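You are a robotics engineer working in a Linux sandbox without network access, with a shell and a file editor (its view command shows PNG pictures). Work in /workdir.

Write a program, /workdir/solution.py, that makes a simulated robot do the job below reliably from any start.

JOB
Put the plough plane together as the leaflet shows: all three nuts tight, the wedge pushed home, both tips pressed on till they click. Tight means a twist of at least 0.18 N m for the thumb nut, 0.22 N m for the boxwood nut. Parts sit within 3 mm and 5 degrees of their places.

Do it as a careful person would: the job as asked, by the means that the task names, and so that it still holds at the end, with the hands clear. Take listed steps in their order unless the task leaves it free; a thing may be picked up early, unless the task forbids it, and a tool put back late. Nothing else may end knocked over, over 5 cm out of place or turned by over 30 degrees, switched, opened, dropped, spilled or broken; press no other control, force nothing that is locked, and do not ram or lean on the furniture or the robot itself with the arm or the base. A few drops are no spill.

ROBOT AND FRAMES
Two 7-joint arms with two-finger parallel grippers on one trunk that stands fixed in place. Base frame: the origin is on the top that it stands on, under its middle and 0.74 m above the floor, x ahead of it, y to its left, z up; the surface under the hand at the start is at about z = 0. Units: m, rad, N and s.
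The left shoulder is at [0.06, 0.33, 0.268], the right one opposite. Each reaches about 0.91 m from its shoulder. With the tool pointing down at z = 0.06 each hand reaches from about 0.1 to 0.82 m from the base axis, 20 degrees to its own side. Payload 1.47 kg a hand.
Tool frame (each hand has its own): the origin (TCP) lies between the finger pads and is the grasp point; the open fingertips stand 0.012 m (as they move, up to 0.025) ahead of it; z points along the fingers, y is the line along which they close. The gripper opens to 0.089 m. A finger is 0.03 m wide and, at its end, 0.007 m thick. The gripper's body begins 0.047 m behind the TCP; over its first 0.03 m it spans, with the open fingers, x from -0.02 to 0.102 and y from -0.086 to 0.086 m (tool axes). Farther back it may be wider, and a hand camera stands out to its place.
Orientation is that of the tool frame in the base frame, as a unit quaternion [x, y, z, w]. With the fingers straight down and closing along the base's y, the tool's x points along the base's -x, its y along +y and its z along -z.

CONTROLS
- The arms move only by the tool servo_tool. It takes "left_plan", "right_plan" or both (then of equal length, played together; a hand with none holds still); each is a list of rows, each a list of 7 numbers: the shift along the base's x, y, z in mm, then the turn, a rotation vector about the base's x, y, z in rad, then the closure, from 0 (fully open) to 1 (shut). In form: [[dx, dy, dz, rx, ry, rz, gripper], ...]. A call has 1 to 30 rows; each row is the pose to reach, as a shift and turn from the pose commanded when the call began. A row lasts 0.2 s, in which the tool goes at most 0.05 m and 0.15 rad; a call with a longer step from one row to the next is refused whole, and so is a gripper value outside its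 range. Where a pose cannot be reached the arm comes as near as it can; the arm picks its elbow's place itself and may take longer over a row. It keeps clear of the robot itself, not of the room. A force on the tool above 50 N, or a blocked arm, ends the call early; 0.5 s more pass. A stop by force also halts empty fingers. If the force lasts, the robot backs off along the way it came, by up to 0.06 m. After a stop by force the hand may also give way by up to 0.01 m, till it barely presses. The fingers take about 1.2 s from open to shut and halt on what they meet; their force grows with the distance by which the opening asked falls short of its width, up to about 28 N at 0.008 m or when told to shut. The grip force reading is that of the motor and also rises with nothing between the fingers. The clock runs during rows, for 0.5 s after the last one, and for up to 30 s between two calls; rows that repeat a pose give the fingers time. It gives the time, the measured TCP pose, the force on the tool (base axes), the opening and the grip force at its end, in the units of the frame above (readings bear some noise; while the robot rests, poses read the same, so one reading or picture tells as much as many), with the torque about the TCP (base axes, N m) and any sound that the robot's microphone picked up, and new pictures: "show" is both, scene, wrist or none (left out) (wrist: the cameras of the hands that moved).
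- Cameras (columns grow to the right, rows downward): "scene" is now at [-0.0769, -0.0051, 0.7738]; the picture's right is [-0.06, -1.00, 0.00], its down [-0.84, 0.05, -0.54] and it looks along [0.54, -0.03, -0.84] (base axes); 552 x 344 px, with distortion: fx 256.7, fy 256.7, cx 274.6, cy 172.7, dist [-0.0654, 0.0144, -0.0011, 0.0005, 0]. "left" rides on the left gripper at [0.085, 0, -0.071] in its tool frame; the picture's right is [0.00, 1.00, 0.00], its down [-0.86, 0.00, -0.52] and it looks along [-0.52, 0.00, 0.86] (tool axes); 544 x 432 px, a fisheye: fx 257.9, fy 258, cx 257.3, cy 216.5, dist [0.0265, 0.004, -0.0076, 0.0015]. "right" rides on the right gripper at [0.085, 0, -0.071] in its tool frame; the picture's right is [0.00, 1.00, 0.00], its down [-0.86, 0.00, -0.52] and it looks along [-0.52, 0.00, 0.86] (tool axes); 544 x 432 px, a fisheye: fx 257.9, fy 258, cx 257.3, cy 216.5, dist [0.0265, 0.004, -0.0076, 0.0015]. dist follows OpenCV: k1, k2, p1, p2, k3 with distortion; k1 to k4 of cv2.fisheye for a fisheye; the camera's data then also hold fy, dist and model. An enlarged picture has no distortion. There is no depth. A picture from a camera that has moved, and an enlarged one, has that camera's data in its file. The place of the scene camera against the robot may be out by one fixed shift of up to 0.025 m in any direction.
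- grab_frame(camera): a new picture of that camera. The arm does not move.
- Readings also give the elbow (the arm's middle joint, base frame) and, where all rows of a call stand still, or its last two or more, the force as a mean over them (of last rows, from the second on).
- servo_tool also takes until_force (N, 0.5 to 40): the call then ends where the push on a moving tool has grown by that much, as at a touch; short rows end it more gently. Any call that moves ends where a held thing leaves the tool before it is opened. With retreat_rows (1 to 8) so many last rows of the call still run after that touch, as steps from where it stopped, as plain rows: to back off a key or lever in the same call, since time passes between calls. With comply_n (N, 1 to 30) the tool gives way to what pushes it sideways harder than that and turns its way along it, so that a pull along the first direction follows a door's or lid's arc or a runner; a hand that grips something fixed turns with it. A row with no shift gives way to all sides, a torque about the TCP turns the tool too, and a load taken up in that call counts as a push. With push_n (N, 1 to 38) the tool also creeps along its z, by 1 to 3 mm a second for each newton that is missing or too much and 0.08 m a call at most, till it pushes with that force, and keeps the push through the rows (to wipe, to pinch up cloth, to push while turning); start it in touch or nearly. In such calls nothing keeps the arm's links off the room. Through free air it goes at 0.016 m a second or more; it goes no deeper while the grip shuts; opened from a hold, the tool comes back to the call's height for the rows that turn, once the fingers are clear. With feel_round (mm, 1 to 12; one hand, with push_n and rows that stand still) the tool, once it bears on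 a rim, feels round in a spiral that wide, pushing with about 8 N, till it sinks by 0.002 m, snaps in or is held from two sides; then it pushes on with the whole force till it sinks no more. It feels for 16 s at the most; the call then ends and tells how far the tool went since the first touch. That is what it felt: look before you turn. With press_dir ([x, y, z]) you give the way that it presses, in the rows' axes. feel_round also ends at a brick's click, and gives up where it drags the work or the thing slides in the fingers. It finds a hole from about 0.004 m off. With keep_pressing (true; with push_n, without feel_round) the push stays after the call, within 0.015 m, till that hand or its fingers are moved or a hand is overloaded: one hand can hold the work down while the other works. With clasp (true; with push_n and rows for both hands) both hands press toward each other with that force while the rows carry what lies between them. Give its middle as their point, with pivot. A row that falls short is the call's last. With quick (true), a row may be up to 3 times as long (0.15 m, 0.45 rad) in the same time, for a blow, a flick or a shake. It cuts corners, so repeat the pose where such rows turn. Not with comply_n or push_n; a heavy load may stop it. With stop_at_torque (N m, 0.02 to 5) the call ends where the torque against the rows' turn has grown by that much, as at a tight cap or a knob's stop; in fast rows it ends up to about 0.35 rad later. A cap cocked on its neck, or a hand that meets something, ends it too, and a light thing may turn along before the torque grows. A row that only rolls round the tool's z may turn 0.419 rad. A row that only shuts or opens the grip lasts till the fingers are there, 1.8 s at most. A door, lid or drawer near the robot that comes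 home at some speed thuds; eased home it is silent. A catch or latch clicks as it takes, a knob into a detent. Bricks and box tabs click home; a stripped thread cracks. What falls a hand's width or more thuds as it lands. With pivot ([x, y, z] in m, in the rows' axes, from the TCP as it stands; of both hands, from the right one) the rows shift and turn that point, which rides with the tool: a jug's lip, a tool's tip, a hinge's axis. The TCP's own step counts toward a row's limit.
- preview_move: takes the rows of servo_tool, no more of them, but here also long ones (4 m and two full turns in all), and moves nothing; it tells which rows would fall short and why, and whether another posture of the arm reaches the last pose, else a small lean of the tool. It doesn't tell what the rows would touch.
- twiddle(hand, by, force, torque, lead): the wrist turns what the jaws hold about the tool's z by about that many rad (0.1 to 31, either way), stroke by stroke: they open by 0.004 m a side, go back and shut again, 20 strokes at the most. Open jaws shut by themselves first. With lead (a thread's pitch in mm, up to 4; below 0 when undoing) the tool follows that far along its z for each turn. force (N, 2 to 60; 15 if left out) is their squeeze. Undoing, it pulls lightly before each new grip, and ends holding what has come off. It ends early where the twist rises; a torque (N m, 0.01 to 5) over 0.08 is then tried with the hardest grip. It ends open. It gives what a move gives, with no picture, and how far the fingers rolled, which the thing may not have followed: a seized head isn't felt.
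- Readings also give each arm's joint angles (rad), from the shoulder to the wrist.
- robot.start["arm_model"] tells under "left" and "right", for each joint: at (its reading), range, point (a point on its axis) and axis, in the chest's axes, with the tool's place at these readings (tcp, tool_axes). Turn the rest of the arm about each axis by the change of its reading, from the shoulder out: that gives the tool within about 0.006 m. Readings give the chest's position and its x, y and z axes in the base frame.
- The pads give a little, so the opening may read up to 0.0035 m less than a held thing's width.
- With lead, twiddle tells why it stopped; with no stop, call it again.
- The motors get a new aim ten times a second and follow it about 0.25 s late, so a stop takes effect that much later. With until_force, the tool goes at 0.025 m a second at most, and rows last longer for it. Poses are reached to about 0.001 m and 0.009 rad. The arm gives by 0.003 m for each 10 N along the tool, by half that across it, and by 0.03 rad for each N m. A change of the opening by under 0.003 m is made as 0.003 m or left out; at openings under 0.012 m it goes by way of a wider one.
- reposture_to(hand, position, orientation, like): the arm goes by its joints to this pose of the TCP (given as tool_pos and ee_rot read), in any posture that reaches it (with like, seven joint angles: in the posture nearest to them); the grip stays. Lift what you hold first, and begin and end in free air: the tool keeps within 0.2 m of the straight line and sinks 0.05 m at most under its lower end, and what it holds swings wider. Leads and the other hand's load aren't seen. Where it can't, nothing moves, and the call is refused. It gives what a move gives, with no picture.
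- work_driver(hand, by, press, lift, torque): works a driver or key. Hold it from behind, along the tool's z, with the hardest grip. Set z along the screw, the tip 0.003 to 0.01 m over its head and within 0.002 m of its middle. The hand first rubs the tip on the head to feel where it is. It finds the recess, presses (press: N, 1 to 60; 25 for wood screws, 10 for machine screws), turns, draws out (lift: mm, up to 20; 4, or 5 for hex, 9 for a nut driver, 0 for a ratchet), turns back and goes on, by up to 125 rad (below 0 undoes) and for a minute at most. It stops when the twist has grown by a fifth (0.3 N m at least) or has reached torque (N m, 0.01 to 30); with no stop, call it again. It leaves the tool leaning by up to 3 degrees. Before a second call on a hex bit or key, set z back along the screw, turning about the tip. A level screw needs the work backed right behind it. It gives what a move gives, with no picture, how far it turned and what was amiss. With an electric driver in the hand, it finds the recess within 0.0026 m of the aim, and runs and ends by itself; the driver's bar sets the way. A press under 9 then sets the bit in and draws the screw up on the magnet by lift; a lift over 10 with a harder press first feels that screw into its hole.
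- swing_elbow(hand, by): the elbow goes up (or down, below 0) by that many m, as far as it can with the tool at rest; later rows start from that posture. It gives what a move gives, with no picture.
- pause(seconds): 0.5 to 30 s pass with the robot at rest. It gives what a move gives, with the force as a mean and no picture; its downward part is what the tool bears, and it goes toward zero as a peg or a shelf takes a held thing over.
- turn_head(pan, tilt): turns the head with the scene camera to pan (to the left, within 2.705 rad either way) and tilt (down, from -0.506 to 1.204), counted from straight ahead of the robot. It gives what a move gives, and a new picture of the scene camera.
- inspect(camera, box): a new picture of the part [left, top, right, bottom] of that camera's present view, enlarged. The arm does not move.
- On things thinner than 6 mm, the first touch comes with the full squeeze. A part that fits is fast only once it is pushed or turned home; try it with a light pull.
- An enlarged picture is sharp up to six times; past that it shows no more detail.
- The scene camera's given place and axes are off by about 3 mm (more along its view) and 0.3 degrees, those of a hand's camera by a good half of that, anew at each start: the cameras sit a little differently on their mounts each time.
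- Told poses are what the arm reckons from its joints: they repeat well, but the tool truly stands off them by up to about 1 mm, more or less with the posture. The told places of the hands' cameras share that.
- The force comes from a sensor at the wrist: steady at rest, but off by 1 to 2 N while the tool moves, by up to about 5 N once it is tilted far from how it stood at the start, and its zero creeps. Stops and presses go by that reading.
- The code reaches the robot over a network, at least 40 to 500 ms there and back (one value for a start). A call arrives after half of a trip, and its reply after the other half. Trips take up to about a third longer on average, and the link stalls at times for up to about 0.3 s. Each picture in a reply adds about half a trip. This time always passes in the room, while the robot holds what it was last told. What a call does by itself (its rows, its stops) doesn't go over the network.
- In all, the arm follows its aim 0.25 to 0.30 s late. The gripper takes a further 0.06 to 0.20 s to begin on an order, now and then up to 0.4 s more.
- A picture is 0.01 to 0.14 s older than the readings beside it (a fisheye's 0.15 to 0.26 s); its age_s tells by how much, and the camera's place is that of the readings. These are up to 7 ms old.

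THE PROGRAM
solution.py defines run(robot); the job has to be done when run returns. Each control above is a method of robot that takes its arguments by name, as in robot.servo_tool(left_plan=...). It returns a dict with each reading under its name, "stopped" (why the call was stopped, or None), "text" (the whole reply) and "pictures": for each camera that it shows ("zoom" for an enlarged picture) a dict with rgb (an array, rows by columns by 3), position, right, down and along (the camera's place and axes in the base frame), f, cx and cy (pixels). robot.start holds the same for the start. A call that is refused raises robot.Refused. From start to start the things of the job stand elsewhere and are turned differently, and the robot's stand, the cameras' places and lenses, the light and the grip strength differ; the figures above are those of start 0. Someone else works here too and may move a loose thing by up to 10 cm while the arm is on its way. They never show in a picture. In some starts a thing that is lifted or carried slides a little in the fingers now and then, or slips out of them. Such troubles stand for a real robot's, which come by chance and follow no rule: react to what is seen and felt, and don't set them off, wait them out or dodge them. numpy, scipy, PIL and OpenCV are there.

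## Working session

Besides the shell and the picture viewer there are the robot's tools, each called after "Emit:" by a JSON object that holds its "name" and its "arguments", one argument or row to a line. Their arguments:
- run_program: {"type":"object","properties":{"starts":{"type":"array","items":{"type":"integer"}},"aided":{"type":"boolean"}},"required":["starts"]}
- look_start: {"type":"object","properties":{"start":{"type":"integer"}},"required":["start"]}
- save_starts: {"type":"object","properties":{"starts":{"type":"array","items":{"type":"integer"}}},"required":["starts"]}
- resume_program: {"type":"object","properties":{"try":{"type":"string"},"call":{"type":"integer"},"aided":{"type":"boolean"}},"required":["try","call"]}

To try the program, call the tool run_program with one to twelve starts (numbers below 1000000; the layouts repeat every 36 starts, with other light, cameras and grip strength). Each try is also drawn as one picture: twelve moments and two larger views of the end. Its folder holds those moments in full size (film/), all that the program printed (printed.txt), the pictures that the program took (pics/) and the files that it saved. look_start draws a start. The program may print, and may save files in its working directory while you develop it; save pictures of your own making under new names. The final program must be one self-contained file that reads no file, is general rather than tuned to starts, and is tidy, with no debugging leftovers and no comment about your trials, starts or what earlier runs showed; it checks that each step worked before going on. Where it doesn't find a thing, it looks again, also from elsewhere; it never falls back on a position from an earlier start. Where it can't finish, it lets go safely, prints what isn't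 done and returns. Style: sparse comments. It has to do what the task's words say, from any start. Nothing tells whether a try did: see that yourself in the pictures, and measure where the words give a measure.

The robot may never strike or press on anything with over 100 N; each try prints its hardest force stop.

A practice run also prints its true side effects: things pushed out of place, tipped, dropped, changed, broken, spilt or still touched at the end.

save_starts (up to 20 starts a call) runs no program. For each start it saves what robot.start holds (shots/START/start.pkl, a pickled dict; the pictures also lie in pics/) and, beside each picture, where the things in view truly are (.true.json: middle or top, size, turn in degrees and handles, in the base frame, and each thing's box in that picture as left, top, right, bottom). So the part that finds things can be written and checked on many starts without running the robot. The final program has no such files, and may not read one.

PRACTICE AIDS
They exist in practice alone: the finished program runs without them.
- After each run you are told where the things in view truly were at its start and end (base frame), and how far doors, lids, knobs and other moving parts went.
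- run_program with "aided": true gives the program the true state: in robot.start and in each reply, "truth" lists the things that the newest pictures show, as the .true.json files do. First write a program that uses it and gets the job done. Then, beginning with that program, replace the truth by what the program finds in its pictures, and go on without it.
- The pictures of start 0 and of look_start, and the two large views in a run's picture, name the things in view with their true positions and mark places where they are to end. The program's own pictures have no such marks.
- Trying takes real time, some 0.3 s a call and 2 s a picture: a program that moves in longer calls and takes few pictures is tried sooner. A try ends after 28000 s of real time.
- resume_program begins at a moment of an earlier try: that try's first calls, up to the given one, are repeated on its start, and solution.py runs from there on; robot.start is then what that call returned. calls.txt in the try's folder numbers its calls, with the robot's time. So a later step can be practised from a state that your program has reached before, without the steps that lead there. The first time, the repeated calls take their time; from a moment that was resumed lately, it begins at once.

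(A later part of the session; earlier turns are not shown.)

```bash
cd /workdir && wc -l dev/*.py && cat dev/f_find.py
```

```text
   121 dev/a_geom.py
   129 dev/b_arm.py
    38 dev/base0.py
   361 dev/c_rig.py
   263 dev/d_shape.py
    11 dev/data.py
    80 dev/dbg.py
   215 dev/e_parts.py
     9 dev/ed.py
   232 dev/f_find.py
    46 dev/fuzz.py
   112 dev/g_plan.py
   111 dev/geo_fit.py
    17 dev/geo_fit3.py
   120 dev/geo_lib.py
   841 dev/h_job.py
    49 dev/kin0.py
    22 dev/lib.py
    96 dev/mock.py
    25 dev/mock_patch.py
     5 dev/mock_patch_clean.py
     3 dev/old_consts.py
    25 dev/old_photo_run.py
    23 dev/reg.py
    11 dev/truth.py
  2965 total


# ---------------------------------------------------------------- finding things

class Chart:
    """What the pictures from one place show, laid out on the table's plane."""

    def __init__(self, views, middle, half, cell, things=(), balls=()):
        self.views, self.eye, self.cell = views, views[0].pose.p, cell
        n = int(np.ceil(half / cell / 2))
        self.size = 4 * n
        self.corner = middle[:2] - 2 * n * cell
        axis = (4 * np.arange(n) + 1.5) * cell
        ground = grid(self.corner[0] + axis, self.corner[1] + axis, [0]).reshape(n, n, 3)
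        image, best = np.zeros((self.size, self.size, 3), np.float32), np.zeros((self.size, self.size), np.float32)
        for view in views:
            uv = view.project(ground)
            frame = vec(*view.rgb.shape[1::-1])
            inner = np.minimum(uv, frame - 1 - uv).min(-1) * view.inside(uv)
            blur = 0.4 * cell / view.pixel(middle)
            rgb = cv2.GaussianBlur(view.rgb, (0, 0), blur) if blur > 0.5 else view.rgb
            uv, inner = (cv2.resize(x.astype(np.float32), best.shape) for x in (uv, inner))
            inner[cv2.erode(inner, np.ones((7, 7))) <= 0] = 0
            image[inner > best] = np.log(cv2.remap(rgb, uv, None, cv2.INTER_LINEAR)[inner > best] + 8.0)
            best = np.maximum(best, inner)
        self.open = (best > 0) & ~self.cover([*things, *views[0].blockers], balls)
        self.edges = self.directions(image) * (cv2.erode(best, np.ones((7, 7))) > 0)
        r, g, b = np.moveaxis(image - self.background(image), -1, 0)
        light = (r + g + b) / 3
        tints = {"red": r - g > 0.16, "yellow": (g - b > 0.13) & (r - g < 0.22),
                 "white": (light > 0.22) & (g - b < 0.16), "dark": (light < -0.28) & (r - g < 0.14)}
        tints["brass"] = tints["yellow"] | tints["white"]
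        self.tint = {name: mask & self.open for name, mask in tints.items()}

    def background(self, image):
        size = (max(8, int(self.size * self.cell / 0.006)),) * 2
        small, seen = (cv2.resize(x, size, interpolation=cv2.INTER_AREA) for x in (image, self.open.astype(np.float32)))
        seen = seen > 0.99
        ground = usual = np.median(small[seen], 0) if seen.any() else np.zeros(3)
        for limit in (0.5, 0.25, 0.15):
            d = small - ground
            weight = (seen & (np.abs(d.mean(2)) < limit) & (np.ptp(d, axis=2) < 0.2)).astype(np.float32)[..., None]
            total, share = (ndimage.gaussian_filter(x, (5, 5, 0)) for x in (small * weight, weight))
            ground = (total + 0.002 * usual) / (share + 0.002)
        return cv2.resize(ground.astype(np.float32), self.open.shape)

    @staticmethod
    def directions(image):
        """For eight directions, how clearly an edge runs that way near each cell."""
        gx, gy = (cv2.Sobel(cv2.GaussianBlur(image, (0, 0), 0.7), cv2.CV_32F, dy, 1 - dy) / 8 for dy in (0, 1))
        xx, yy, xy = (gx * gx).sum(2), (gy * gy).sum(2), (gx * gy).sum(2)
        strength, normal = np.sqrt(xx + yy), 0.5 * np.arctan2(2 * xy, xx - yy)
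        strength = np.maximum(strength - 0.02, 0) / (strength + 0.05)
        return np.array([cv2.GaussianBlur(cv2.dilate(strength * np.maximum(0, -np.cos(2 * (normal - a))) ** 2, np.ones((2, 2))), (0, 0), 0.8)
                         for a in np.arange(8, dtype=np.float32) * np.float32(np.pi / 8)])

    def cells(self, points):
        """Where the sight lines through these points meet the table."""
        stretch = self.eye[2] / np.maximum(self.eye[2] - points[..., 2:], 0.03 * self.eye[2])
        return (self.eye[:2] + (points[..., :2] - self.eye[:2]) * stretch - self.corner) / self.cell

    def cover(self, things, balls=()):
        mask = np.zeros((self.size, self.size), np.uint8)
        patches = [face for shape, pose in things for face in pose(shape.faces)]
        for ball in balls:
            across = Rotation.align_vectors([ball[:3] - self.eye], [UP])[0].apply([level(a) for a in ROUND[::2]])
            patches += [ball[:3] + 1.1 * ball[3] * across] * bool(norm(ball[:3] - self.eye) > 2 * ball[3])
        for patch in patches:
            if patch[:, 2].min() < self.eye[2]:
                cv2.fillConvexPoly(mask, np.rint(self.cells(patch)[:, ::-1]).astype(np.int32), 1)
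        return mask > 0

    def spots(self, mask, grow):
        near = cv2.dilate(mask.astype(np.uint8), np.ones((2 * int(grow / self.cell) + 1,) * 2))
        found = np.argwhere(near[::2, ::2]) * 2 * self.cell + self.corner
        return np.c_[found, np.zeros(len(found))]

    def traced(self, shape, pose, spacing, most):
        """Points on the edges of a shape that show from here, with their cells and directions."""
        eye = pose.inv()(self.eye)
        points, along = shape.samples(eye, spacing)
        shown = np.arange(0, len(points), len(points) // most + 1)
        shown = shown[~hidden(eye, points[shown], shape.faces)]
        points, along = pose(points[shown]), along[shown] @ pose.m.T
        at = self.cells(points)
        way = self.cells(points + 1e-4 * along) - at
        return points, at, np.rint(np.arctan2(way[:, 1], way[:, 0]) * 8 / np.pi).astype(int) % 8

    def without(self, things):
        """Rub out the edges of things that are known."""
        mask = np.zeros(self.edges.shape, np.uint8)
        for shape, pose in things:
            _, at, layer = self.traced(shape, pose, self.cell, 4000)
            at = np.clip(np.rint(at), 0, self.size - 1).astype(int)
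            mask[layer, at[:, 0], at[:, 1]] = 1
        self.edges *= ndimage.maximum_filter(mask, (3, 5, 5), mode="wrap") == 0
        return self

    def evidence(self, shape, rest, spots, spacing=4):
        """How well the edges of a shape match at each of some spots close together, and how many cells they take up."""
        centre = spots.mean(0)
        points, cells, layer = self.traced(shape, rest.shifted(centre), spacing * self.cell, 480 // spacing)
        offsets = ((spots - centre)[:, None, :2] / self.cell).astype(np.float32)
        stretch = (self.eye[2] / (self.eye[2] - points[:, 2:])).astype(np.float32)
        at = np.clip((cells + 0.5).astype(np.float32) + offsets * stretch, 0, self.size - 1).astype(np.int32)
        seen = self.open[at[..., 0], at[..., 1]]
        score = (self.edges[layer, at[..., 0], at[..., 1]] * seen).sum(1) / np.maximum(seen.sum(1), 0.7 * len(points) + 1)
        return score, len(np.unique(cells // spacing @ [1000, 1]))

    def scan(self, shape, rests, spots, count, apart):
        """The most promising poses of a shape that lies in one of these ways, each at a spot of its own."""
        best, which, out = np.zeros(len(spots)), np.zeros(len(spots), int), []
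        groups = np.floor(spots[:, :2] / (0.3 * self.eye[2])) @ [1000, 1]
        for group, (i, rest) in product(np.unique(groups), enumerate(rests)):
            chosen = np.flatnonzero(groups == group)
            score = self.evidence(shape, rest, spots[chosen])[0]
            better = score > best[chosen]
            which[chosen[better]], best[chosen[better]] = i, score[better]
        while len(out) < count and best.max(initial=0) > 0.12:
            i = np.argmax(best)
            out.append(rests[which[i]].shifted(spots[i]))
            self.scores = getattr(self, 'scores', []) + [best[i]]  #DBG
            best[norm(spots - spots[i]) < apart] = 0
        return out

    def rank(self, shape, rests, spots, count):
        """The ways of lying that account for the most edges, each at its best spot."""
        found = [(score.max() * size ** 0.5, rest.shifted(spots[score.argmax()]))
                 for rest in rests for score, size in [self.evidence(shape, rest, spots, 2)]]
        return [pose for _, pose in sorted(found, key=lambda pair: -pair[0])[:count]]

    def facing(self, point, radius):
        """The pictures that are needed to take in this place."""
        room = [np.minimum(uv, vec(*v.rgb.shape[1::-1]) - uv).min() * v.pixel(point) for v in self.views for uv in [v.project(point)]]
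        order = np.argsort(room)[::-1]
        return [self.views[i] for i in (order[:1] if max(room) > radius else order[:3]) if room[i] > -radius]


def turns(count, middle=(0, 0, 0)):
    return [flat([0, 0, 0], a) * Pose(-np.array(middle) * [1, 1, 0]) for a in np.arange(count) * 2 * np.pi / count]


def fixture(chart, shape, rests, spots, things=(), rise=0.0):
    """The best pose of a large fixed thing, and its support."""
    size = norm(np.ptp(shape.faces.reshape(-1, 3), axis=0)) / 2
    return best_of(fit(chart.facing(pose.p, size), shape, pose, 3 * chart.cell, 3 * chart.cell / size, rise, others=things)
                   for pose in chart.scan(shape, rests, spots, 3, 0.02))


def lies(kind, cell, fallen):
    """For each way of lying on the table, upright first, a part's poses at the origin in all its turns."""
    return [[turn * rest for turn in turns(max(24, int(2.5 * kind.radius / cell)) if kind.spins(rest) else 1)]
            for rest in [kind.laid(np.eye(3))] + kind.falls * fallen]


def propped(kind):
    """The ways in which a part may lie with one side, or all of it, on something else."""
    out = []
    for rest in turns(1 if kind.round else 24, kind.middle):
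        out += [rest.shifted(UP * z) for z in (0.008, 0.016)]
        for tilted in (rest.turned(level(a) * tilt, np.zeros(3)) for a in ROUND[::3] for tilt in (0.25, 0.48)):
            out.append(tilted.shifted(-UP * tilted(kind.corners)[:, 2].min()))
    return out


def askew(kind):
    """A part's poses with one point on the table, turned every way."""
    downs = [np.sin(a) * X - np.cos(a) * UP for a in ROUND[1:12]] if kind.round else DIRECTIONS[::7]
    return [turn * kind.laid(Rotation.align_vectors([-UP], [down])[0].as_matrix()) for down in downs for turn in turns(24)]


def candidates(chart, room, kind, count, rests, ledge=0.0):
    """Poses at which a part of this kind may lie in one of these ways, each with its merit.

    `ledge` is the height of what it lies on, or None if that may be anything.
    """
    spots = chart.spots(cv2.erode(chart.tint[kind.colour].astype(np.uint8), np.ones((2, 2))), 0.012)
    spots, loose = spots[(room.far_things(spots) > 0.008) & (spots[:, 0] > -0.03) & (norm(spots - room.fence.p) < 0.55)], ledge != 0
    if ledge is not None:
        spots[:, 2] = ledge
        free = room.near_things(spots + 0.003 * UP, table=False)
        spots = spots[(free > 0) & (free < 0.006) if ledge else free > 0.004]
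    out = []
    for pose in chart.scan(kind.shape, rests, spots, count, 0.004 if ledge is None else 0.012):
        views = chart.facing(pose(kind.middle), kind.radius)
        pose, support = fit(views, kind.shape, pose, 3 * chart.cell, kind.spins(pose) * 3 * chart.cell / kind.radius,
                            0.004 * loose, 0.15 * loose, room.shapes(), whole=0.6)
        part, patch = Part(kind, pose), chart.cover([(kind.shape, pose)])
        seen = (patch & chart.open).sum() / max(1, patch.sum())
        mistakes = sum(p.kind is kind and norm(p.middle - part.middle) < 0.01 for p in room.lost)
        if room.near_things(part.corners).min() > -0.005:
            doubts = loose + (ledge is None and kind is not STOP) + part.fallen + max(0, mistakes - 1)
            support -= 0.7 * borrowed(views, kind.shape, pose, room.shapes())
            out.append(((support - 0.08 * doubts) * min(1.0, 0.4 + seen), kind, pose, chart))
    return out


def detect(views, middle, half, wanted, room, balls=()):
    """Add to the room the parts, at most so many of each kind, that these pictures show.

    Parts on the table come first, then those that are propped up, then strays on the jig or the rack.
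    """
    cells = {kind: {STOCK: 0.0025, TIP: 0.0007 if room.mislaid(TIP) else 0.0012}.get(kind, 0.0012) for kind in wanted}
    charts = {cell: Chart(views, middle, half, cell, room.shapes(RACK), balls) for cell in set(cells.values())}
    pool, wanted, known = [], dict(wanted), room.shapes()
    for stage in ("table", "propped", "ledges"):
        for kind in filter(wanted.get, wanted):
            cell, mislaid = cells[kind], room.mislaid(kind)
            if stage == "table":
                for rests in lies(kind, cell, mislaid):
                    pool += candidates(charts[cell], room, kind, 2 * wanted[kind] + 4, rests)
            elif stage == "propped" and (mislaid or kind is STOP):
                pool += candidates(charts[cell], room, kind, 4, propped(kind), None)
            elif stage == "ledges" and mislaid:
                chart = Chart(views, room.fence.p, 0.4, cell, balls=balls).without(known)
                for ledge, rests in product(LEDGES, lies(kind, cell, True)):
                    pool += candidates(chart, room, kind, 2, rests, ledge)
        found = []
        for merit, kind, pose, chart in sorted(pool, key=lambda c: -c[0] - 3 * c[1].radius):
            if not wanted[kind] or merit < (0.5 if stage != "table" else 0.62 if kind is not STOP else 9):
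                continue
            patch = chart.cover([(kind.shape, pose)])
            share = chart.tint[kind.colour][patch].sum() / max((patch & chart.open).sum(), 0.5 * patch.sum(), 1)
            note('cand', stage, kind.name, pose.p, round(merit, 2), round(share, 2))  #DBG
            if share > (0.18 if kind is TIP else 0.35):
                found.append(Part(kind, pose))
                found[-1].support = merit  #DBG
                wanted[kind] -= 1
                for other in {chart, *charts.values()}:
                    taken = cv2.dilate(other.cover([(kind.shape, pose)]).astype(np.uint8), np.ones((3, 3))) > 0
                    other.tint = {name: mask & ~taken for name, mask in other.tint.items()}
        room.parts += found
```

```bash
cd /workdir && cat dev/g_plan.py
```

```text
# ---------------------------------------------------------------- choosing grips

SLACK, WIDE = 0.008, 0.026
STANCES = [(lean, 0) for lean in (0, .15, .3, .5, .7, .9, 1.1, -.25, -.5)] + [(0, edge) for edge in (.006, -.006, .011, -.011)]
LEANS = (0, .3, .6, .9, 1.1, 1.25, -.3, -.5)
TILTS = [pointing(0, lean) for lean in LEANS] + [rot(side * X) @ pointing(0) for side in (.5, -.5, .75, -.75, .95, -.95)]


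class Grasp:
    """A hand, its pose in the frame of the part that it takes, and the part's width there.

    For a part that has fallen over, `lie` is the pose in which it is to be let go.
    """

    def __init__(self, hand, tool, width, stance=None, lie=None):
        self.hand, self.tool, self.width, self.stance, self.lie = hand, tool, width, stance, lie


def from_above(grip, floor, yaw, lean, edge):
    point, _, width, low = grip
    m = pointing(yaw, lean)
    edge -= 0.015 * np.clip(lean / 0.8, -1, 1)
    height = max(low, floor + np.clip(low, 0.0003, 0.0015) + (0.015 - abs(edge)) * abs(np.sin(lean)))
    return Pose(point + UP * height - m @ [edge, 0, finger_reach(width)], m)


def way_out(m):
    """The direction in which a hand with these axes leaves a part: upward and back, between the pads."""
    return unit(UP - m[..., 2] - m[..., 1] * m[..., 2, 1:2])


def backed(pose, by=0.045):
    return pose.shifted(way_out(pose.m) * by)


def rate(rig, h, poses, width, skip=None):
    """How awkward each pose is for this hand; infinite where it cannot go."""
    cost = np.full(len(poses), np.inf)
    p, m = stacked(poses)
    spare = np.minimum(*(rig.hand_clearance(h, p + way_out(m) * d, m, width, skip) for d in (0, 0.015)))
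    for swivel in (0.0, 0.45, -0.45, 0.9):
        todo = np.flatnonzero((spare > 0) & (cost > 0.6 * abs(swivel) + 0.5))
        if len(todo):
            q, sound = rig.arms[h].postures([poses[i] for i in todo], swivel)
            todo, q = todo[sound], q[sound]
        if len(todo):
            room = rig.clearance(h, q, width, other=False)
            price = (0.12 * q[:, 6] ** 2 + 0.6 * abs(swivel) + 20 * np.maximum(0, 0.04 - room)
                     + 2 * np.maximum(0, 0.9 - q[:, 3]) + np.where(room < 0.014, np.inf, 0))
            cost[todo] = np.minimum(cost[todo], price)
    return cost + 300 * np.maximum(0, 0.005 - spare)


def blind(room, part, poses):
    """Whether something hides the part from the camera of a hand that is about to come down to each pose."""
    eyes = np.array([backed(x)(CAMERA.p) for x in poses])
    lines = part.middle + np.linspace(0.1, 0.7, 13)[:, None, None] * (eyes - part.middle)
    return room.near_things(lines, part).min(0) < 0.002


def reach_costs(rig, h, part, tools, width, skip=None):
    poses = [part.pose * tool for tool in tools]
    walled = rig.room.fence.inv()(rig.arms[h].shoulder)[1] > 0.15
    return rate(rig, h, poses, width + SLACK, skip) + 1.2 * blind(rig.room, part, poses) + 0.4 * walled + 1.2 * part.balks[h]


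def grasps(rig, part, grips, stances):
    """The workable grasps on an upright part, each with its cost."""
    rim = part.pose.p + np.array([0.021 * level(a) for a in ROUND])
    out, floor = [], min(0.0, -rig.room.near_things(rim, part).min()) if part.kind is WASHER else 0.0
    for h in HANDS:
        for rank, grip in enumerate(grips):
            options = [Grasp(h, from_above(grip, floor, yaw, *stance), grip[2], (rank, *stance))
                       for yaw in (ROUND if grip[1] is None else [grip[1]]) for stance in stances]
            costs = reach_costs(rig, h, part, [g.tool for g in options], grip[2], part)
            out += [(cost + np.abs(g.stance) @ [0.15, 1.5, 75], g) for cost, g in zip(costs, options) if cost < np.inf]
    return sorted(out, key=lambda pair: pair[0])


def righting(kind, tool, width):
    """The pose in which a part in this hold is best let go so that it topples upright, or toward that, and its cost."""
    balls = hand_balls(width + WIDE)
    lies = [kind.laid(m @ tool.m.T) for m in TILTS]
    drops = np.maximum(0, 0.002 - vec(*(((lie * tool)(balls[:, :3])[:, 2] - balls[:, 3]).min() for lie in lies)))
    costs = 40 * drops + [2 * kind.upset(-lie.m[2]) + 50 * lie(kind.middle)[2] + 0.2 * Pose(m=m).tilt for lie, m in zip(lies, TILTS)]
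    best = np.argmin(costs)
    return lies[best].shifted(UP * drops[best]), costs[best]


def pinches(rig, part):
    """The workable grasps on a part that has fallen over, each with its cost."""
    out, down = [], -part.pose.m[2]
    for point, axis, width in part.kind.pinches:
        slant, options = abs(axis @ down), []
        if slant > (0.14 if part.kind.round else 0.93):
            continue
        balls, z = hand_balls(width + SLACK), unit(down - axis * (axis @ down))
        for y, lean, (edge, depth, _) in product((axis, -axis), LEANS, grid([0, -.006, .006, -.011, .011], [.003, .007], [0])):
            m = np.c_[np.cross(y, z), y, z] @ rot(lean * Y)
            tool = Pose(point - m @ [edge, 0, finger_reach(width) - depth], m)
            if ((part.pose * tool)(balls[:, :3])[:, 2] - balls[:, 3]).min() > 0.0003:
                lie, cost = righting(part.kind, tool, width)
                options.append((cost + 0.6 * abs(lean) + slant + 30 * abs(edge) - 50 * depth, tool, lie))
        options, known = sorted(options, key=lambda option: option[0]), len(out)
        while options and len(out) == known:
            batch, options = options[:40], options[40:]
            for h in HANDS:
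                costs = reach_costs(rig, h, part, [tool for _, tool, _ in batch], width)
                out += [(cost + price, Grasp(h, tool, width, lie=lie)) for cost, (price, tool, lie) in zip(costs, batch) if cost < np.inf]
    return sorted(out, key=lambda pair: pair[0])
```

```bash
cd /workdir && sed -n 1,430p dev/h_job.py
```

```text
# ---------------------------------------------------------------- the hands

class Hands:
    """Parks and moves the two arms, one at a time."""

    def __init__(self, robot):
        self.rig = Rig(robot)
        self.room = self.rig.room
        self.hand = None
        self.parked, self.calibrated = set(), set()
        self.grasp = self.carried = None
        self.chance = np.random.default_rng(0)

    @property
    def free_hand(self):
        """The hand that is farther from the wall."""
        return min(HANDS, key=lambda h: self.room.fence.inv()(self.rig.arms[h].shoulder)[1])

    def park(self, h):
        if h in self.parked:
            return
        rig, arm = self.rig, self.rig.arms[h]
        bearings = arm.side * vec(0.6, 0.3, 0, 0.9, -0.25, 1.3, 1.7)
        spots = [Pose(arm.shoulder + reach * level(b) + rise * UP, pointing(b))
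                 for reach, rise in ((0.33, 0.17), (0.36, 0.09)) for b in bearings]
        costs = rate(rig, h, spots, OPEN) + 0.08 * np.arange(len(spots))
        self.go(h, [(spots[i], ()) for i in np.argsort(costs) if costs[i] < np.inf])
        self.parked.add(h)
        rig.resting[h] = rig.body(h)

    def use(self, h):
        self.park(opposite(h))
        if h not in self.calibrated and h in self.parked:
            self.calibrate(h)
        self.parked.discard(h)
        self.hand = h

    def calibrate(self, h):
        """Find how the hand's camera truly sits, from where it sees the open fingertips."""
        rig = self.rig
        if rig.width(h) < OPEN - 0.002:
            rig.grip(h, OPEN)
        views = [rig.zoom(h, rig.pose(h)([0, y, 0.003]), 0.06) for y in (-0.047, 0.047)]
        tool = rig.pose(h)
        for view in views:
            view.blockers = []
        axes = tool.m @ CAMERA.m
        seen, support = best_of(fit(views, fingertip_shape(0.0888), tool.shifted(axes[:, 2] * depth), 0.007, rise=0.003, axes=axes)
                                for depth in (0, 0.003, -0.003, 0.006, -0.006))
        log('calib', h, -tool.inv()(seen.p) / MM, support)  #DBG
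        if support > 0.75:
            rig.lens_error[h] = -tool.inv()(seen.p)
            self.calibrated.add(h)

    def go(self, h, options):
        """Travel to the first goal to which there is a clear way, and tell which it was."""
        rig, shoulder = self.rig, self.rig.arms[h].shoulder
        bearing = heading(self.room.fence.p - shoulder)
        for via in (None, Pose((shoulder + 0.42 * level(bearing)) * [1, 1, 0] + 0.22 * UP, pointing(bearing))):
            if via is not None and options:
                log('via')  #DBG
                dump(self, 'noway', h=h, options=[((g.p, g.m), [(x.p, x.m) for x in then]) for g, then in options])  #DBG
                rig.travel(h, via)
            for i, (goal, then) in enumerate(options[:8]):
                legs = rig.plan(h, goal, then)
                if legs:
                    rig.travel(h, goal, then, legs)
                    return i
        raise Awkward(f"the {h} arm has no clear way")

    def look_out(self, point):
        """Pictures of a place from well above it, with the hand that gets there best."""
        rig, options = self.rig, {}
        for h in HANDS:
            poses = [Pose(point * [1, 1, 0] + 0.2 * UP - back * level(a), pointing(a, -lean))
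                     for back, lean in ((0, 0), (-0.05, 0.1), (0.15, -0.6)) for a in ROUND[::2]]
            costs = rate(rig, h, poses, OPEN) + 0.02 * np.arange(len(poses)) + (h != self.hand) * 0.3 + (h != self.free_hand) * 0.4
            options[costs.min()] = h, [(poses[i], ()) for i in np.argsort(costs) if costs[i] < np.inf]
        h, goals = options[min(options)]
        self.use(h)
        self.go(h, goals)
        spots = flat(point, heading(rig.pose(h).m[:, 0]))(grid([-.09, .09], [-.1, .1], [0]))
        return [rig.zoom(h, spot, 0.23) for spot in spots]


# ---------------------------------------------------------------- looking

NEEDED = {STOCK: 1, COLLAR: 2, NUT: 2, WASHER: 2, STOP: 1, THUMB: 1, WEDGE: 1, TIP: 2}


class Eyes(Hands):
    """Keeps the room's picture up to date."""

    def find_fence(self):
        """Find the fence with the head's camera, and set that camera right by those of the hands."""
        rig, room = self.rig, self.room
        seen = next(filter(None, (self.spot_fence(pan) for pan in (None, 0.0, 0.5, -0.5))), None)
        if seen is None:
            raise Failed("the fence is nowhere to be seen")
        room.fence = flat(seen.p * [1, 1, 0], seen.yaw)
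        fits = [fit([rig.zoom(h, room.fence.p, 0.36)], FENCE, room.fence, 0.03, 0.02) for h in HANDS]
        log('fence', seen.p, [(x.p, round(s, 2)) for x, s in fits])  #DBG
        places = [pose.p for pose, support in fits if support > 0.55]
        if not places:
            pose, support = fit(self.look_out(room.fence.p), FENCE, room.fence, 0.03, 0.02)
            places = [pose.p if support > 0.4 else room.fence.p]
        room.fence = flat(np.mean(places, 0), seen.yaw)
        rig.lens_error["scene"] = room.fence.p - seen.p

    def spot_fence(self, pan):
        rig = self.rig
        if pan is not None:
            rig.turn_head(pan, 1.0)
        chart = Chart([rig.lens["scene"]], vec(0.45, 0, 0), 0.6, 0.004)
        for pose in chart.scan(FENCE, turns(80), chart.spots(chart.tint["red"], 0.012), 3, 0.04):
            view = rig.zoom("scene", pose.p, 0.3)
            pose = fit([view], FENCE, pose, 0.012, 0.08)[0]
            pose, support = fit([view], FENCE, pose, 0.004, 0.01, rise=0.015)
            if support > 0.55:
                return pose

    def missing(self):
        counts = {kind: count - sum(p.kind is kind for p in self.room.parts) for kind, count in NEEDED.items()}
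        return {kind: count for kind, count in counts.items() if count > 0}

    def survey(self, wide=False):
        """Look the table over with the head's camera, the arms out of the way."""
        rig, room = self.rig, self.room
        for h in (opposite(self.free_hand), self.free_hand):
            self.park(h)
        spots = grid([-.36, -.12, .12, .36], [-.55, -.18, .18, .55] if wide else [-.18, .18], [0])
        spots = flat(room.fence.p, heading(rig.lens["scene"].told.m[:, 2]))(spots)
        views = [rig.zoom("scene", spot, 0.3) for spot in spots if room.far_things(spot + 0.3 * UP) > -0.1]
        balls = rig.balls()
        if room.leaflet is None:
            chart = Chart(views, room.fence([0, 0.25, 0]), 0.75, 0.004, room.shapes(), balls)
            rests = [flat([0, 0, 0], room.fence.yaw + a) for a in np.arange(-0.3, 0.31, 0.02)]
            pose, support = fixture(chart, LEAFLET, rests, room.fence(grid(np.arange(-.3, .3, .008), np.arange(.12, .32, .008), [0])))
            log('leaflet', pose and pose.p, support)  #DBG
            room.leaflet = pose if support > 0.45 else None
        if room.rack is None:
            chart = Chart(views, room.fence.p, 0.5, 0.0025, room.shapes(), balls)
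            pose, support = fixture(chart, RACK, turns(80, [0.055, 0, 0]), chart.spots(chart.tint["red"] | chart.tint["yellow"], 0.008))
            log('rack', pose and pose.p, support)  #DBG
            room.rack = pose if support > 0.45 else None
        self.notice(views, room.fence.p, 0.75 if wide else 0.55, balls)

    def notice(self, views, middle, half, balls):
        """Add the missing parts that these pictures show."""
        room = self.room
        for peg in (room.rack * peg for peg in PEGS if room.rack is not None):
            if WASHER in self.missing() and all(norm(p.pose.p - peg.p) > 0.01 for p in room.parts):
                pose, support = best_of(fit([v], WASHER.shape, peg, 0.005) for v in views if v.inside(v.project(peg.p), 15))
                room.parts += [Part(WASHER, pose)] * bool(support > 0.6)
        detect(views, middle, half, self.missing(), room, balls)
        log('noticed', *[f'{p.kind.name} {p.pose.p / MM} {getattr(p, "support", 0):.2f};' for p in room.parts if not p.fitted], 'missing', [k.name for k in self.missing()])  #DBG

    def search(self, near=None, kind=None):
        """Look from one place after another till no part of this kind, or none at all, is missing."""
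        rig, room = self.rig, self.room
        away = unit((room.fence.p - rig.lens["scene"].told.p) * [1, 1, 0])
        hidden_places = [room.fence.p + 0.17 * away, vec(0.17, 0, 0)]
        everywhere = room.fence(grid([0, -.28, .28], [.13, -.15], [0]))
        for place in [near] * (near is not None) + ["table", *hidden_places] + ["wide", *everywhere] * (kind is not None):
            if not (kind in self.missing() if kind else self.missing()):
                return
            try:
                if isinstance(place, str):
                    self.survey(place == "wide")
                else:
                    self.notice(self.look_out(place), place, 0.25, rig.balls([opposite(self.hand)]))
            except Failed as trouble:
                print(f"Could not look there: {trouble}.")

    def lose(self, part, why):
        self.room.forget(part)
        raise Missing(part, why)

    def close_look(self, part):
        """Measure a part that lies under the hand, and its neighbours."""
        rig, room, kind, h = self.rig, self.room, part.kind, self.hand
        view = rig.zoom(h, part.middle, max(0.125, 2 * kind.radius + 0.05))
        pose, support = fit([view], kind.shape, part.pose, 0.011, 0.12 * kind.spins(part.pose), others=room.shapes(part))
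        if kind is STOP or room.mislaid(kind):
            pose, support = self.lie_of(part, view, pose)
        log('look', kind.name, (pose.p - part.pose.p) / MM, np.degrees(wrap(pose.yaw - part.pose.yaw)), support, 'tilt', np.degrees(np.arccos(np.clip(pose.m[2, 2], -1, 1))), truth_note(rig, kind, pose))  #DBG
        overlay(view, 'look', [(kind.shape, pose, room.shapes(part))])  #DBG
        if support < 0.45:
            self.lose(part, "is not where it was")
        part.pose = pose
        for other in room.parts:
            if other is not part and not other.fitted and other.distance(part.corners).min() < 0.04:
                pose, support = fit([view], other.kind.shape, other.pose, 0.006, 0.03 * other.kind.spins(other.pose), others=room.shapes(other))
                other.pose = pose if support > 0.55 else other.pose

    def lie_of(self, part, view, pose):
        """The pose of a part that may be propped up on something, or have fallen over, and its support."""
        room, kind, others = self.room, part.kind, self.room.shapes(part)
        cell = {STOCK: 0.0017, TIP: 0.0007}.get(kind, 0.0012)
        chart = Chart([view], part.middle, kind.radius + 0.075, cell, room.shapes(part, RACK, *room.parts))
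        spots = part.middle * [1, 1, 0] + grid(*[np.arange(-.036, .037, 2 * cell)] * 2, [0])

        def judged(guess, loose):
            for reach in (0.004, 0.002) if loose else (0.006,):
                guess, support = fit([view], kind.shape, guess, reach, 0.12 * kind.spins(guess), 0.006 * loose, 0.2 * loose, others, whole=0.7)
            support -= 0.7 * borrowed([view], kind.shape, guess, others)
            contact = min(room.near_things(guess(kind.corners), part, not loose).min(), room.far_things(guess(kind.corners)).min())
            log('   lie', loose, np.degrees(np.arccos(np.clip(guess.m[2, 2], -1, 1))), support, contact / MM)  #DBG
            return guess, support * (-0.005 - 0.002 * loose < contact < 0.02) - 0.06 * loose - 0.03 * Part(kind, guess).fallen

        guesses = [flat(pose(kind.middle) * [1, 1, 0], pose.yaw) * kind.laid(np.eye(3))] + [pose] * part.fallen
        for rests in lies(kind, cell, True) if room.mislaid(kind) else ():
            guesses += chart.scan(kind.shape, rests, spots[norm((spots - part.middle)[:, :2]) < 0.02], 3, 0.004)
        fits = [judged(guess, False) for guess in guesses]
        enough = 0.72 if kind is STOP else 0.6
        if best_of(fits)[1] < enough:
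            fits += [judged(guess, True) for guess in [pose, *chart.scan(kind.shape, propped(kind), spots, 5, 0.004)]]
        if best_of(fits)[1] < enough and room.mislaid(kind):
            fits += [judged(guess, True) for guess in chart.rank(kind.shape, askew(kind), spots, 16)]
        return best_of(fits)


# ---------------------------------------------------------------- taking and carrying

class Carrier(Eyes):
    def take(self, part, choose):
        """Pick the part up with the best of the grasps that `choose` offers."""
        rig = self.rig
        for attempt in range(4):
            options = choose()
            if not options:
                raise Failed(f"no hand can get at the {part.kind.name}")
            h, expected = options[0].hand, part.pose
            options = [g for g in options if g.hand == h]
            self.use(h)
            try:
                grasp = options[self.go(h, [(backed(part.pose * g.tool), [part.pose * g.tool]) for g in options])]
            except Awkward:
                part.balks[h] += 1
                raise
            if abs(rig.width(h) - grasp.width - SLACK) > 0.002:
                rig.grip(h, grasp.width + SLACK)
            if not blind(self.room, part, [part.pose * grasp.tool])[0]:
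                self.close_look(part)
            goal = part.pose * grasp.tool
            off, angle = expected.gap(part.pose)
            if off < 0.012 and angle < 0.12 and rate(rig, h, [goal], grasp.width + SLACK, part)[0] < np.inf:
                break
        else:
            raise Failed(f"the {part.kind.name} cannot be made out")
        reply = rig.follow(h, steps(rig.pose(h), backed(goal, 0.03)) + steps(backed(goal, 0.03), goal, 0.006), until_force=6)
        if not reply["stopped"]:
            rig.grip(h, 0)
        if not 0.75 * grasp.width - 0.002 < rig.width(h) < grasp.width + 0.003:
            rig.grip(h, max(rig.width(h) + 0.004, grasp.width + SLACK))
            rig.move(h, backed(goal))
            self.lose(part, "was not caught by the fingers")
        self.carried, self.grasp, part.held = part, grasp, True
        balls = part.kind.balls()
        rig.load[h] = np.c_[grasp.tool.inv()(balls[:, :3]), balls[:, 3]]
        rig.least_width[h] = 0.75 * grasp.width - 0.002

    def let_go(self, slack=SLACK):
        rig, h, part = self.rig, self.hand, self.carried
        part.pose, part.held = rig.pose(h) * self.grasp.tool.inv(), False
        rig.load[h], rig.least_width[h], self.carried = np.zeros((0, 4)), -1.0, None
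        rig.grip(h, self.grasp.width + slack)
        return part

    def put_down(self, worth):
        """Set the part down on a free spot; `worth` tells what it would cost to take it up from there."""
        rig, room, h, grasp, kind = self.rig, self.room, self.hand, self.grasp, self.carried.kind
        lie, margin, slack = (grasp.lie, 0.05, WIDE) if grasp.lie else (Pose(), 0.028, SLACK)
        tool, rest = lie * grasp.tool, lie if kind.upset(-lie.m[2]) > 0.5 else Pose()
        origin = rig.pose(h) * tool.inv()

        def aside(pose):
            return pose.shifted(-0.045 * bool(grasp.lie) * pose.m[:, 2] * [1, 1, 0])

        spots = room.fence(grid(np.arange(-.36, .37, .03), np.arange(-.24, .2, .03), [0]))
        spots = spots[np.argsort(0.5 * norm(spots - origin.p) + np.abs(norm(spots - rig.arms[self.free_hand].shoulder) - 0.56))]
        found, outline = [], lie(kind.corners[::len(kind.corners) // 40 + 1])
        for spot in spots:
            places = [flat(spot, origin.yaw + turn) for turn in (0, .5, -.5, 1, -1, 1.5, -1.5, 2.2, -2.2, 3)]
            points = np.array([x(outline) for x in places])
            free = (room.near_things(points, table=False).min(1) > margin) & (room.far_things(points).min(1) > margin + 0.022)
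            places = [x for x, ok in zip(places, free) if ok]
            if not places or any(norm(spot - x.p) < 0.05 for _, x in found):
                continue
            costs = rate(rig, h, [x * tool for x in places], grasp.width + slack) + 0.03 * np.arange(len(places))
            found += [(0.4 * costs[i] + worth(Part(kind, places[i] * rest)), places[i]) for i in np.argsort(costs)[:2] if costs[i] < np.inf]
            if len(found) > 15 or any(cost < 0.8 for cost, _ in found):
                break
        places = [x for _, x in sorted(found, key=lambda pair: pair[0])]
        while places:
            place = places.pop(self.go(h, [((x * tool).shifted(0.025 * UP), [x * tool, aside(x * tool)]) for x in places]))
            goal = place * tool
            rig.move(h, goal.shifted(-0.001 * UP), 0.004, until_force=4)
            if (rig.pose(h).p - goal.p)[2] < 0.008:
                part = self.let_go(slack)
                part.pose = place * lie
                if grasp.lie:
                    rig.move(h, aside(rig.pose(h)), 0.008)
                rig.move(h, backed(rig.pose(h)))
                if grasp.lie:
                    room.forget(part)
                    self.search(place.p, kind)
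                return
        raise Failed(f"there is no free spot for the {kind.name}")


# ---------------------------------------------------------------- the job

class Seat:
    """Where a part belongs in the fence's frame, from where it gets there, and how it is begun and finished."""

    def __init__(self, kind, place, depth, begin, finish, yaw=0.0, way=UP):
        self.kind, self.pose, self.depth, self.way = kind, flat(place, yaw), depth, way
        self.begin, self.finish = begin, finish
        self.on_stock = kind in (STOP, THUMB, WEDGE)
        self.part = self.place = self.sweep = self.hub = None
        self.tries = self.starts = 0


class Thread:
    """How far a nut runs, its pitch, and the twists at which it is snug, just tight enough and well tight."""

    def __init__(self, run, pitch, snug, least, tight):
        self.run, self.pitch, self.snug, self.least, self.tight = run, pitch, snug, least, tight


THREADS = {THUMB: Thread(0.0062, 0.001, 0.08, 0.19, 0.25), NUT: Thread(0.0102, 0.0018, 0.1, 0.24, 0.3)}
SWEEPS = np.radians([300, 240, 210, 180, 120])
NUDGES = vec([0, 0], [1, 0], [-1, 0], [0, 1], [0, -1], [2, 0], [-2, 0], [3, 0], [-3, 0])
WEDGE_YAW = np.radians(-49.6)


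class Job(Carrier):
    def __init__(self, robot):
        super().__init__(robot)
        slide, screw = (self.slide_on, self.tamp), (self.start_nut, self.tighten)

        def on_arms(kind, z, steps):
            return [Seat(kind, [x, 0, z], ARM_TOP - z, *steps) for x in (-ARM_X, ARM_X)]

        self.stock = Seat(STOCK, [0, -0.002, STOCK_SEAT], ARM_TOP - STOCK_SEAT, *slide)
        self.seats = [*on_arms(COLLAR, COLLAR_SEAT, slide), self.stock,
                      Seat(STOP, [0, -0.004, STOCK_TOP - 0.003], 0.013, *slide),
                      Seat(THUMB, [0, -0.004, STOCK_TOP + 0.0027], 0.0073, *screw),
                      *on_arms(WASHER, STOCK_TOP, slide), *on_arms(NUT, STOCK_TOP + 0.004, screw),
                      Seat(WEDGE, [0.0259, -0.0221, STOCK_SEAT + 0.0095], 0.057, self.enter_wedge, self.drive_wedge, WEDGE_YAW, level(WEDGE_YAW)),
                      *on_arms(TIP, TIP_SEAT, (self.set_tip, self.press_tip))]

    # ------------------------------------------------------------ choosing

    def seatings(self, grasp, seat):
        """The tool's poses with the part on its seat, best first: each with its cost and the turn that a nut gets from there."""
        fence, h = self.room.fence, grasp.hand
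        poses = [fence * seat.pose * flat([0, 0, 0], yaw) * grasp.tool for yaw in (ROUND if seat.kind.round else [0])]
        costs = rate(self.rig, h, [x.shifted(fence.m @ seat.way * 0.014) for x in poses], grasp.width + SLACK)
        out = [(cost, x, 0.0) for cost, x in zip(costs, poses)]
        if seat.kind in THREADS:
            bearing = heading(poses[0].p - self.rig.arms[h].shoulder)
            out = []
            for (i, x), sweep in ((a, b) for a in enumerate(poses) for b in SWEEPS):
                ends = heading(x.m[:, 0]) - vec(0, sweep)
                clear_of_shoe = seat.kind is not THUMB or np.abs(np.cos(ends - fence.yaw)).max() < 0.53
                if clear_of_shoe and abs(wrap(ends.mean() - bearing)) + sweep / 2 < 2.9:
                    out.append((costs[i - int(sweep / 2 / ROUND[1])] + 0.1 * (SWEEPS[0] - sweep), x, sweep))
        return sorted((option for option in out if option[0] < np.inf), key=lambda option: option[0])

    def direct_grasps(self, part, seat):
        """Grasps from which the part can go straight to its seat, with their costs."""
        stances = STANCES[:1] if seat.kind in THREADS else [s for s in STANCES if abs(s[0]) <= 0.3]
        out, known = [], {}
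        for cost, g in [] if part.fallen else grasps(self.rig, part, part.kind.grips, stances)[:40]:
            key = g.hand, g.stance
            if key not in known:
                known[key] = min([option[0] for option in self.seatings(g, seat)], default=np.inf)
            out.append((cost + known[key] + 0.15 * (g.hand != self.hand), g))
        return [pair for pair in sorted(out, key=lambda pair: pair[0]) if pair[0] < 2.5]

    def shuffled(self, options, seat):
        """The grasps in the order of their costs, less strictly so after each failure."""
        return [g for _, g in sorted(options, key=lambda pair: pair[0] + 0.3 * seat.tries * self.chance.random())]

    def shelve(self, kind):
        """Put the carried part where it can well be taken for its seat."""
        seat = next(s for s in self.seats if s.kind is kind and s.part is None)

        def worth(part):
            return min([cost for cost, _ in (pinches(self.rig, part) if part.fallen else self.direct_grasps(part, seat))], default=9)

        try:
            self.put_down(worth)
        except Awkward:
            if self.rig.pose(self.hand)(self.grasp.tool.inv().p)[2] < 0.02:
                self.abandon()
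            raise

    def any_grasps(self, part):
        """Grasps that do for moving a part that lies awkwardly, or in the way, to a better spot."""
        return pinches(self.rig, part) if part.fallen else grasps(self.rig, part, part.kind.grips + part.kind.rough, STANCES)

    def pick(self, seat):
        """Get a part for this seat into a hand, or at least nearer to that."""
        room, kind = self.room, seat.kind
        if not any(p.kind is kind and not p.fitted for p in room.parts):
            self.search(kind=kind)
        loose = [p for p in room.parts if not p.fitted]
        part = min((p for p in loose if p.kind is kind), key=lambda p: norm(p.pose.p - room.fence.p), default=None)
        if part is None:
            raise Hopeless(f"no {kind.name} is to be seen")
        apart = {p: p.distance(part.corners).min() for p in loose if p is not part}
        neighbours = sorted((p for p in apart if apart[p] < 0.04), key=apart.get)
        leaning = [p for p in neighbours if apart[p] < 0.005 and p.pose.tilt > 0.06 and self.any_grasps(p)]
        direct = self.direct_grasps(part, seat)
        log('== pick', kind.name, part.pose.p, [(round(c, 2), g.hand, g.stance[1:]) for c, g in direct[:2]])  #DBG
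        if direct and part.pose.tilt < 0.06 and not leaning:
            return self.take(part, lambda: self.shuffled(self.direct_grasps(part, seat), seat))
        movable = next((p for p in [*leaning, part, *neighbours] if self.any_grasps(p)), None)
        if movable is None:
            self.lose(part, "lies where no hand can get at it")
        self.take(movable, lambda: self.shuffled(self.any_grasps(movable), seat))
        self.shelve(movable.kind)

    # ------------------------------------------------------------ measuring at the seat
```

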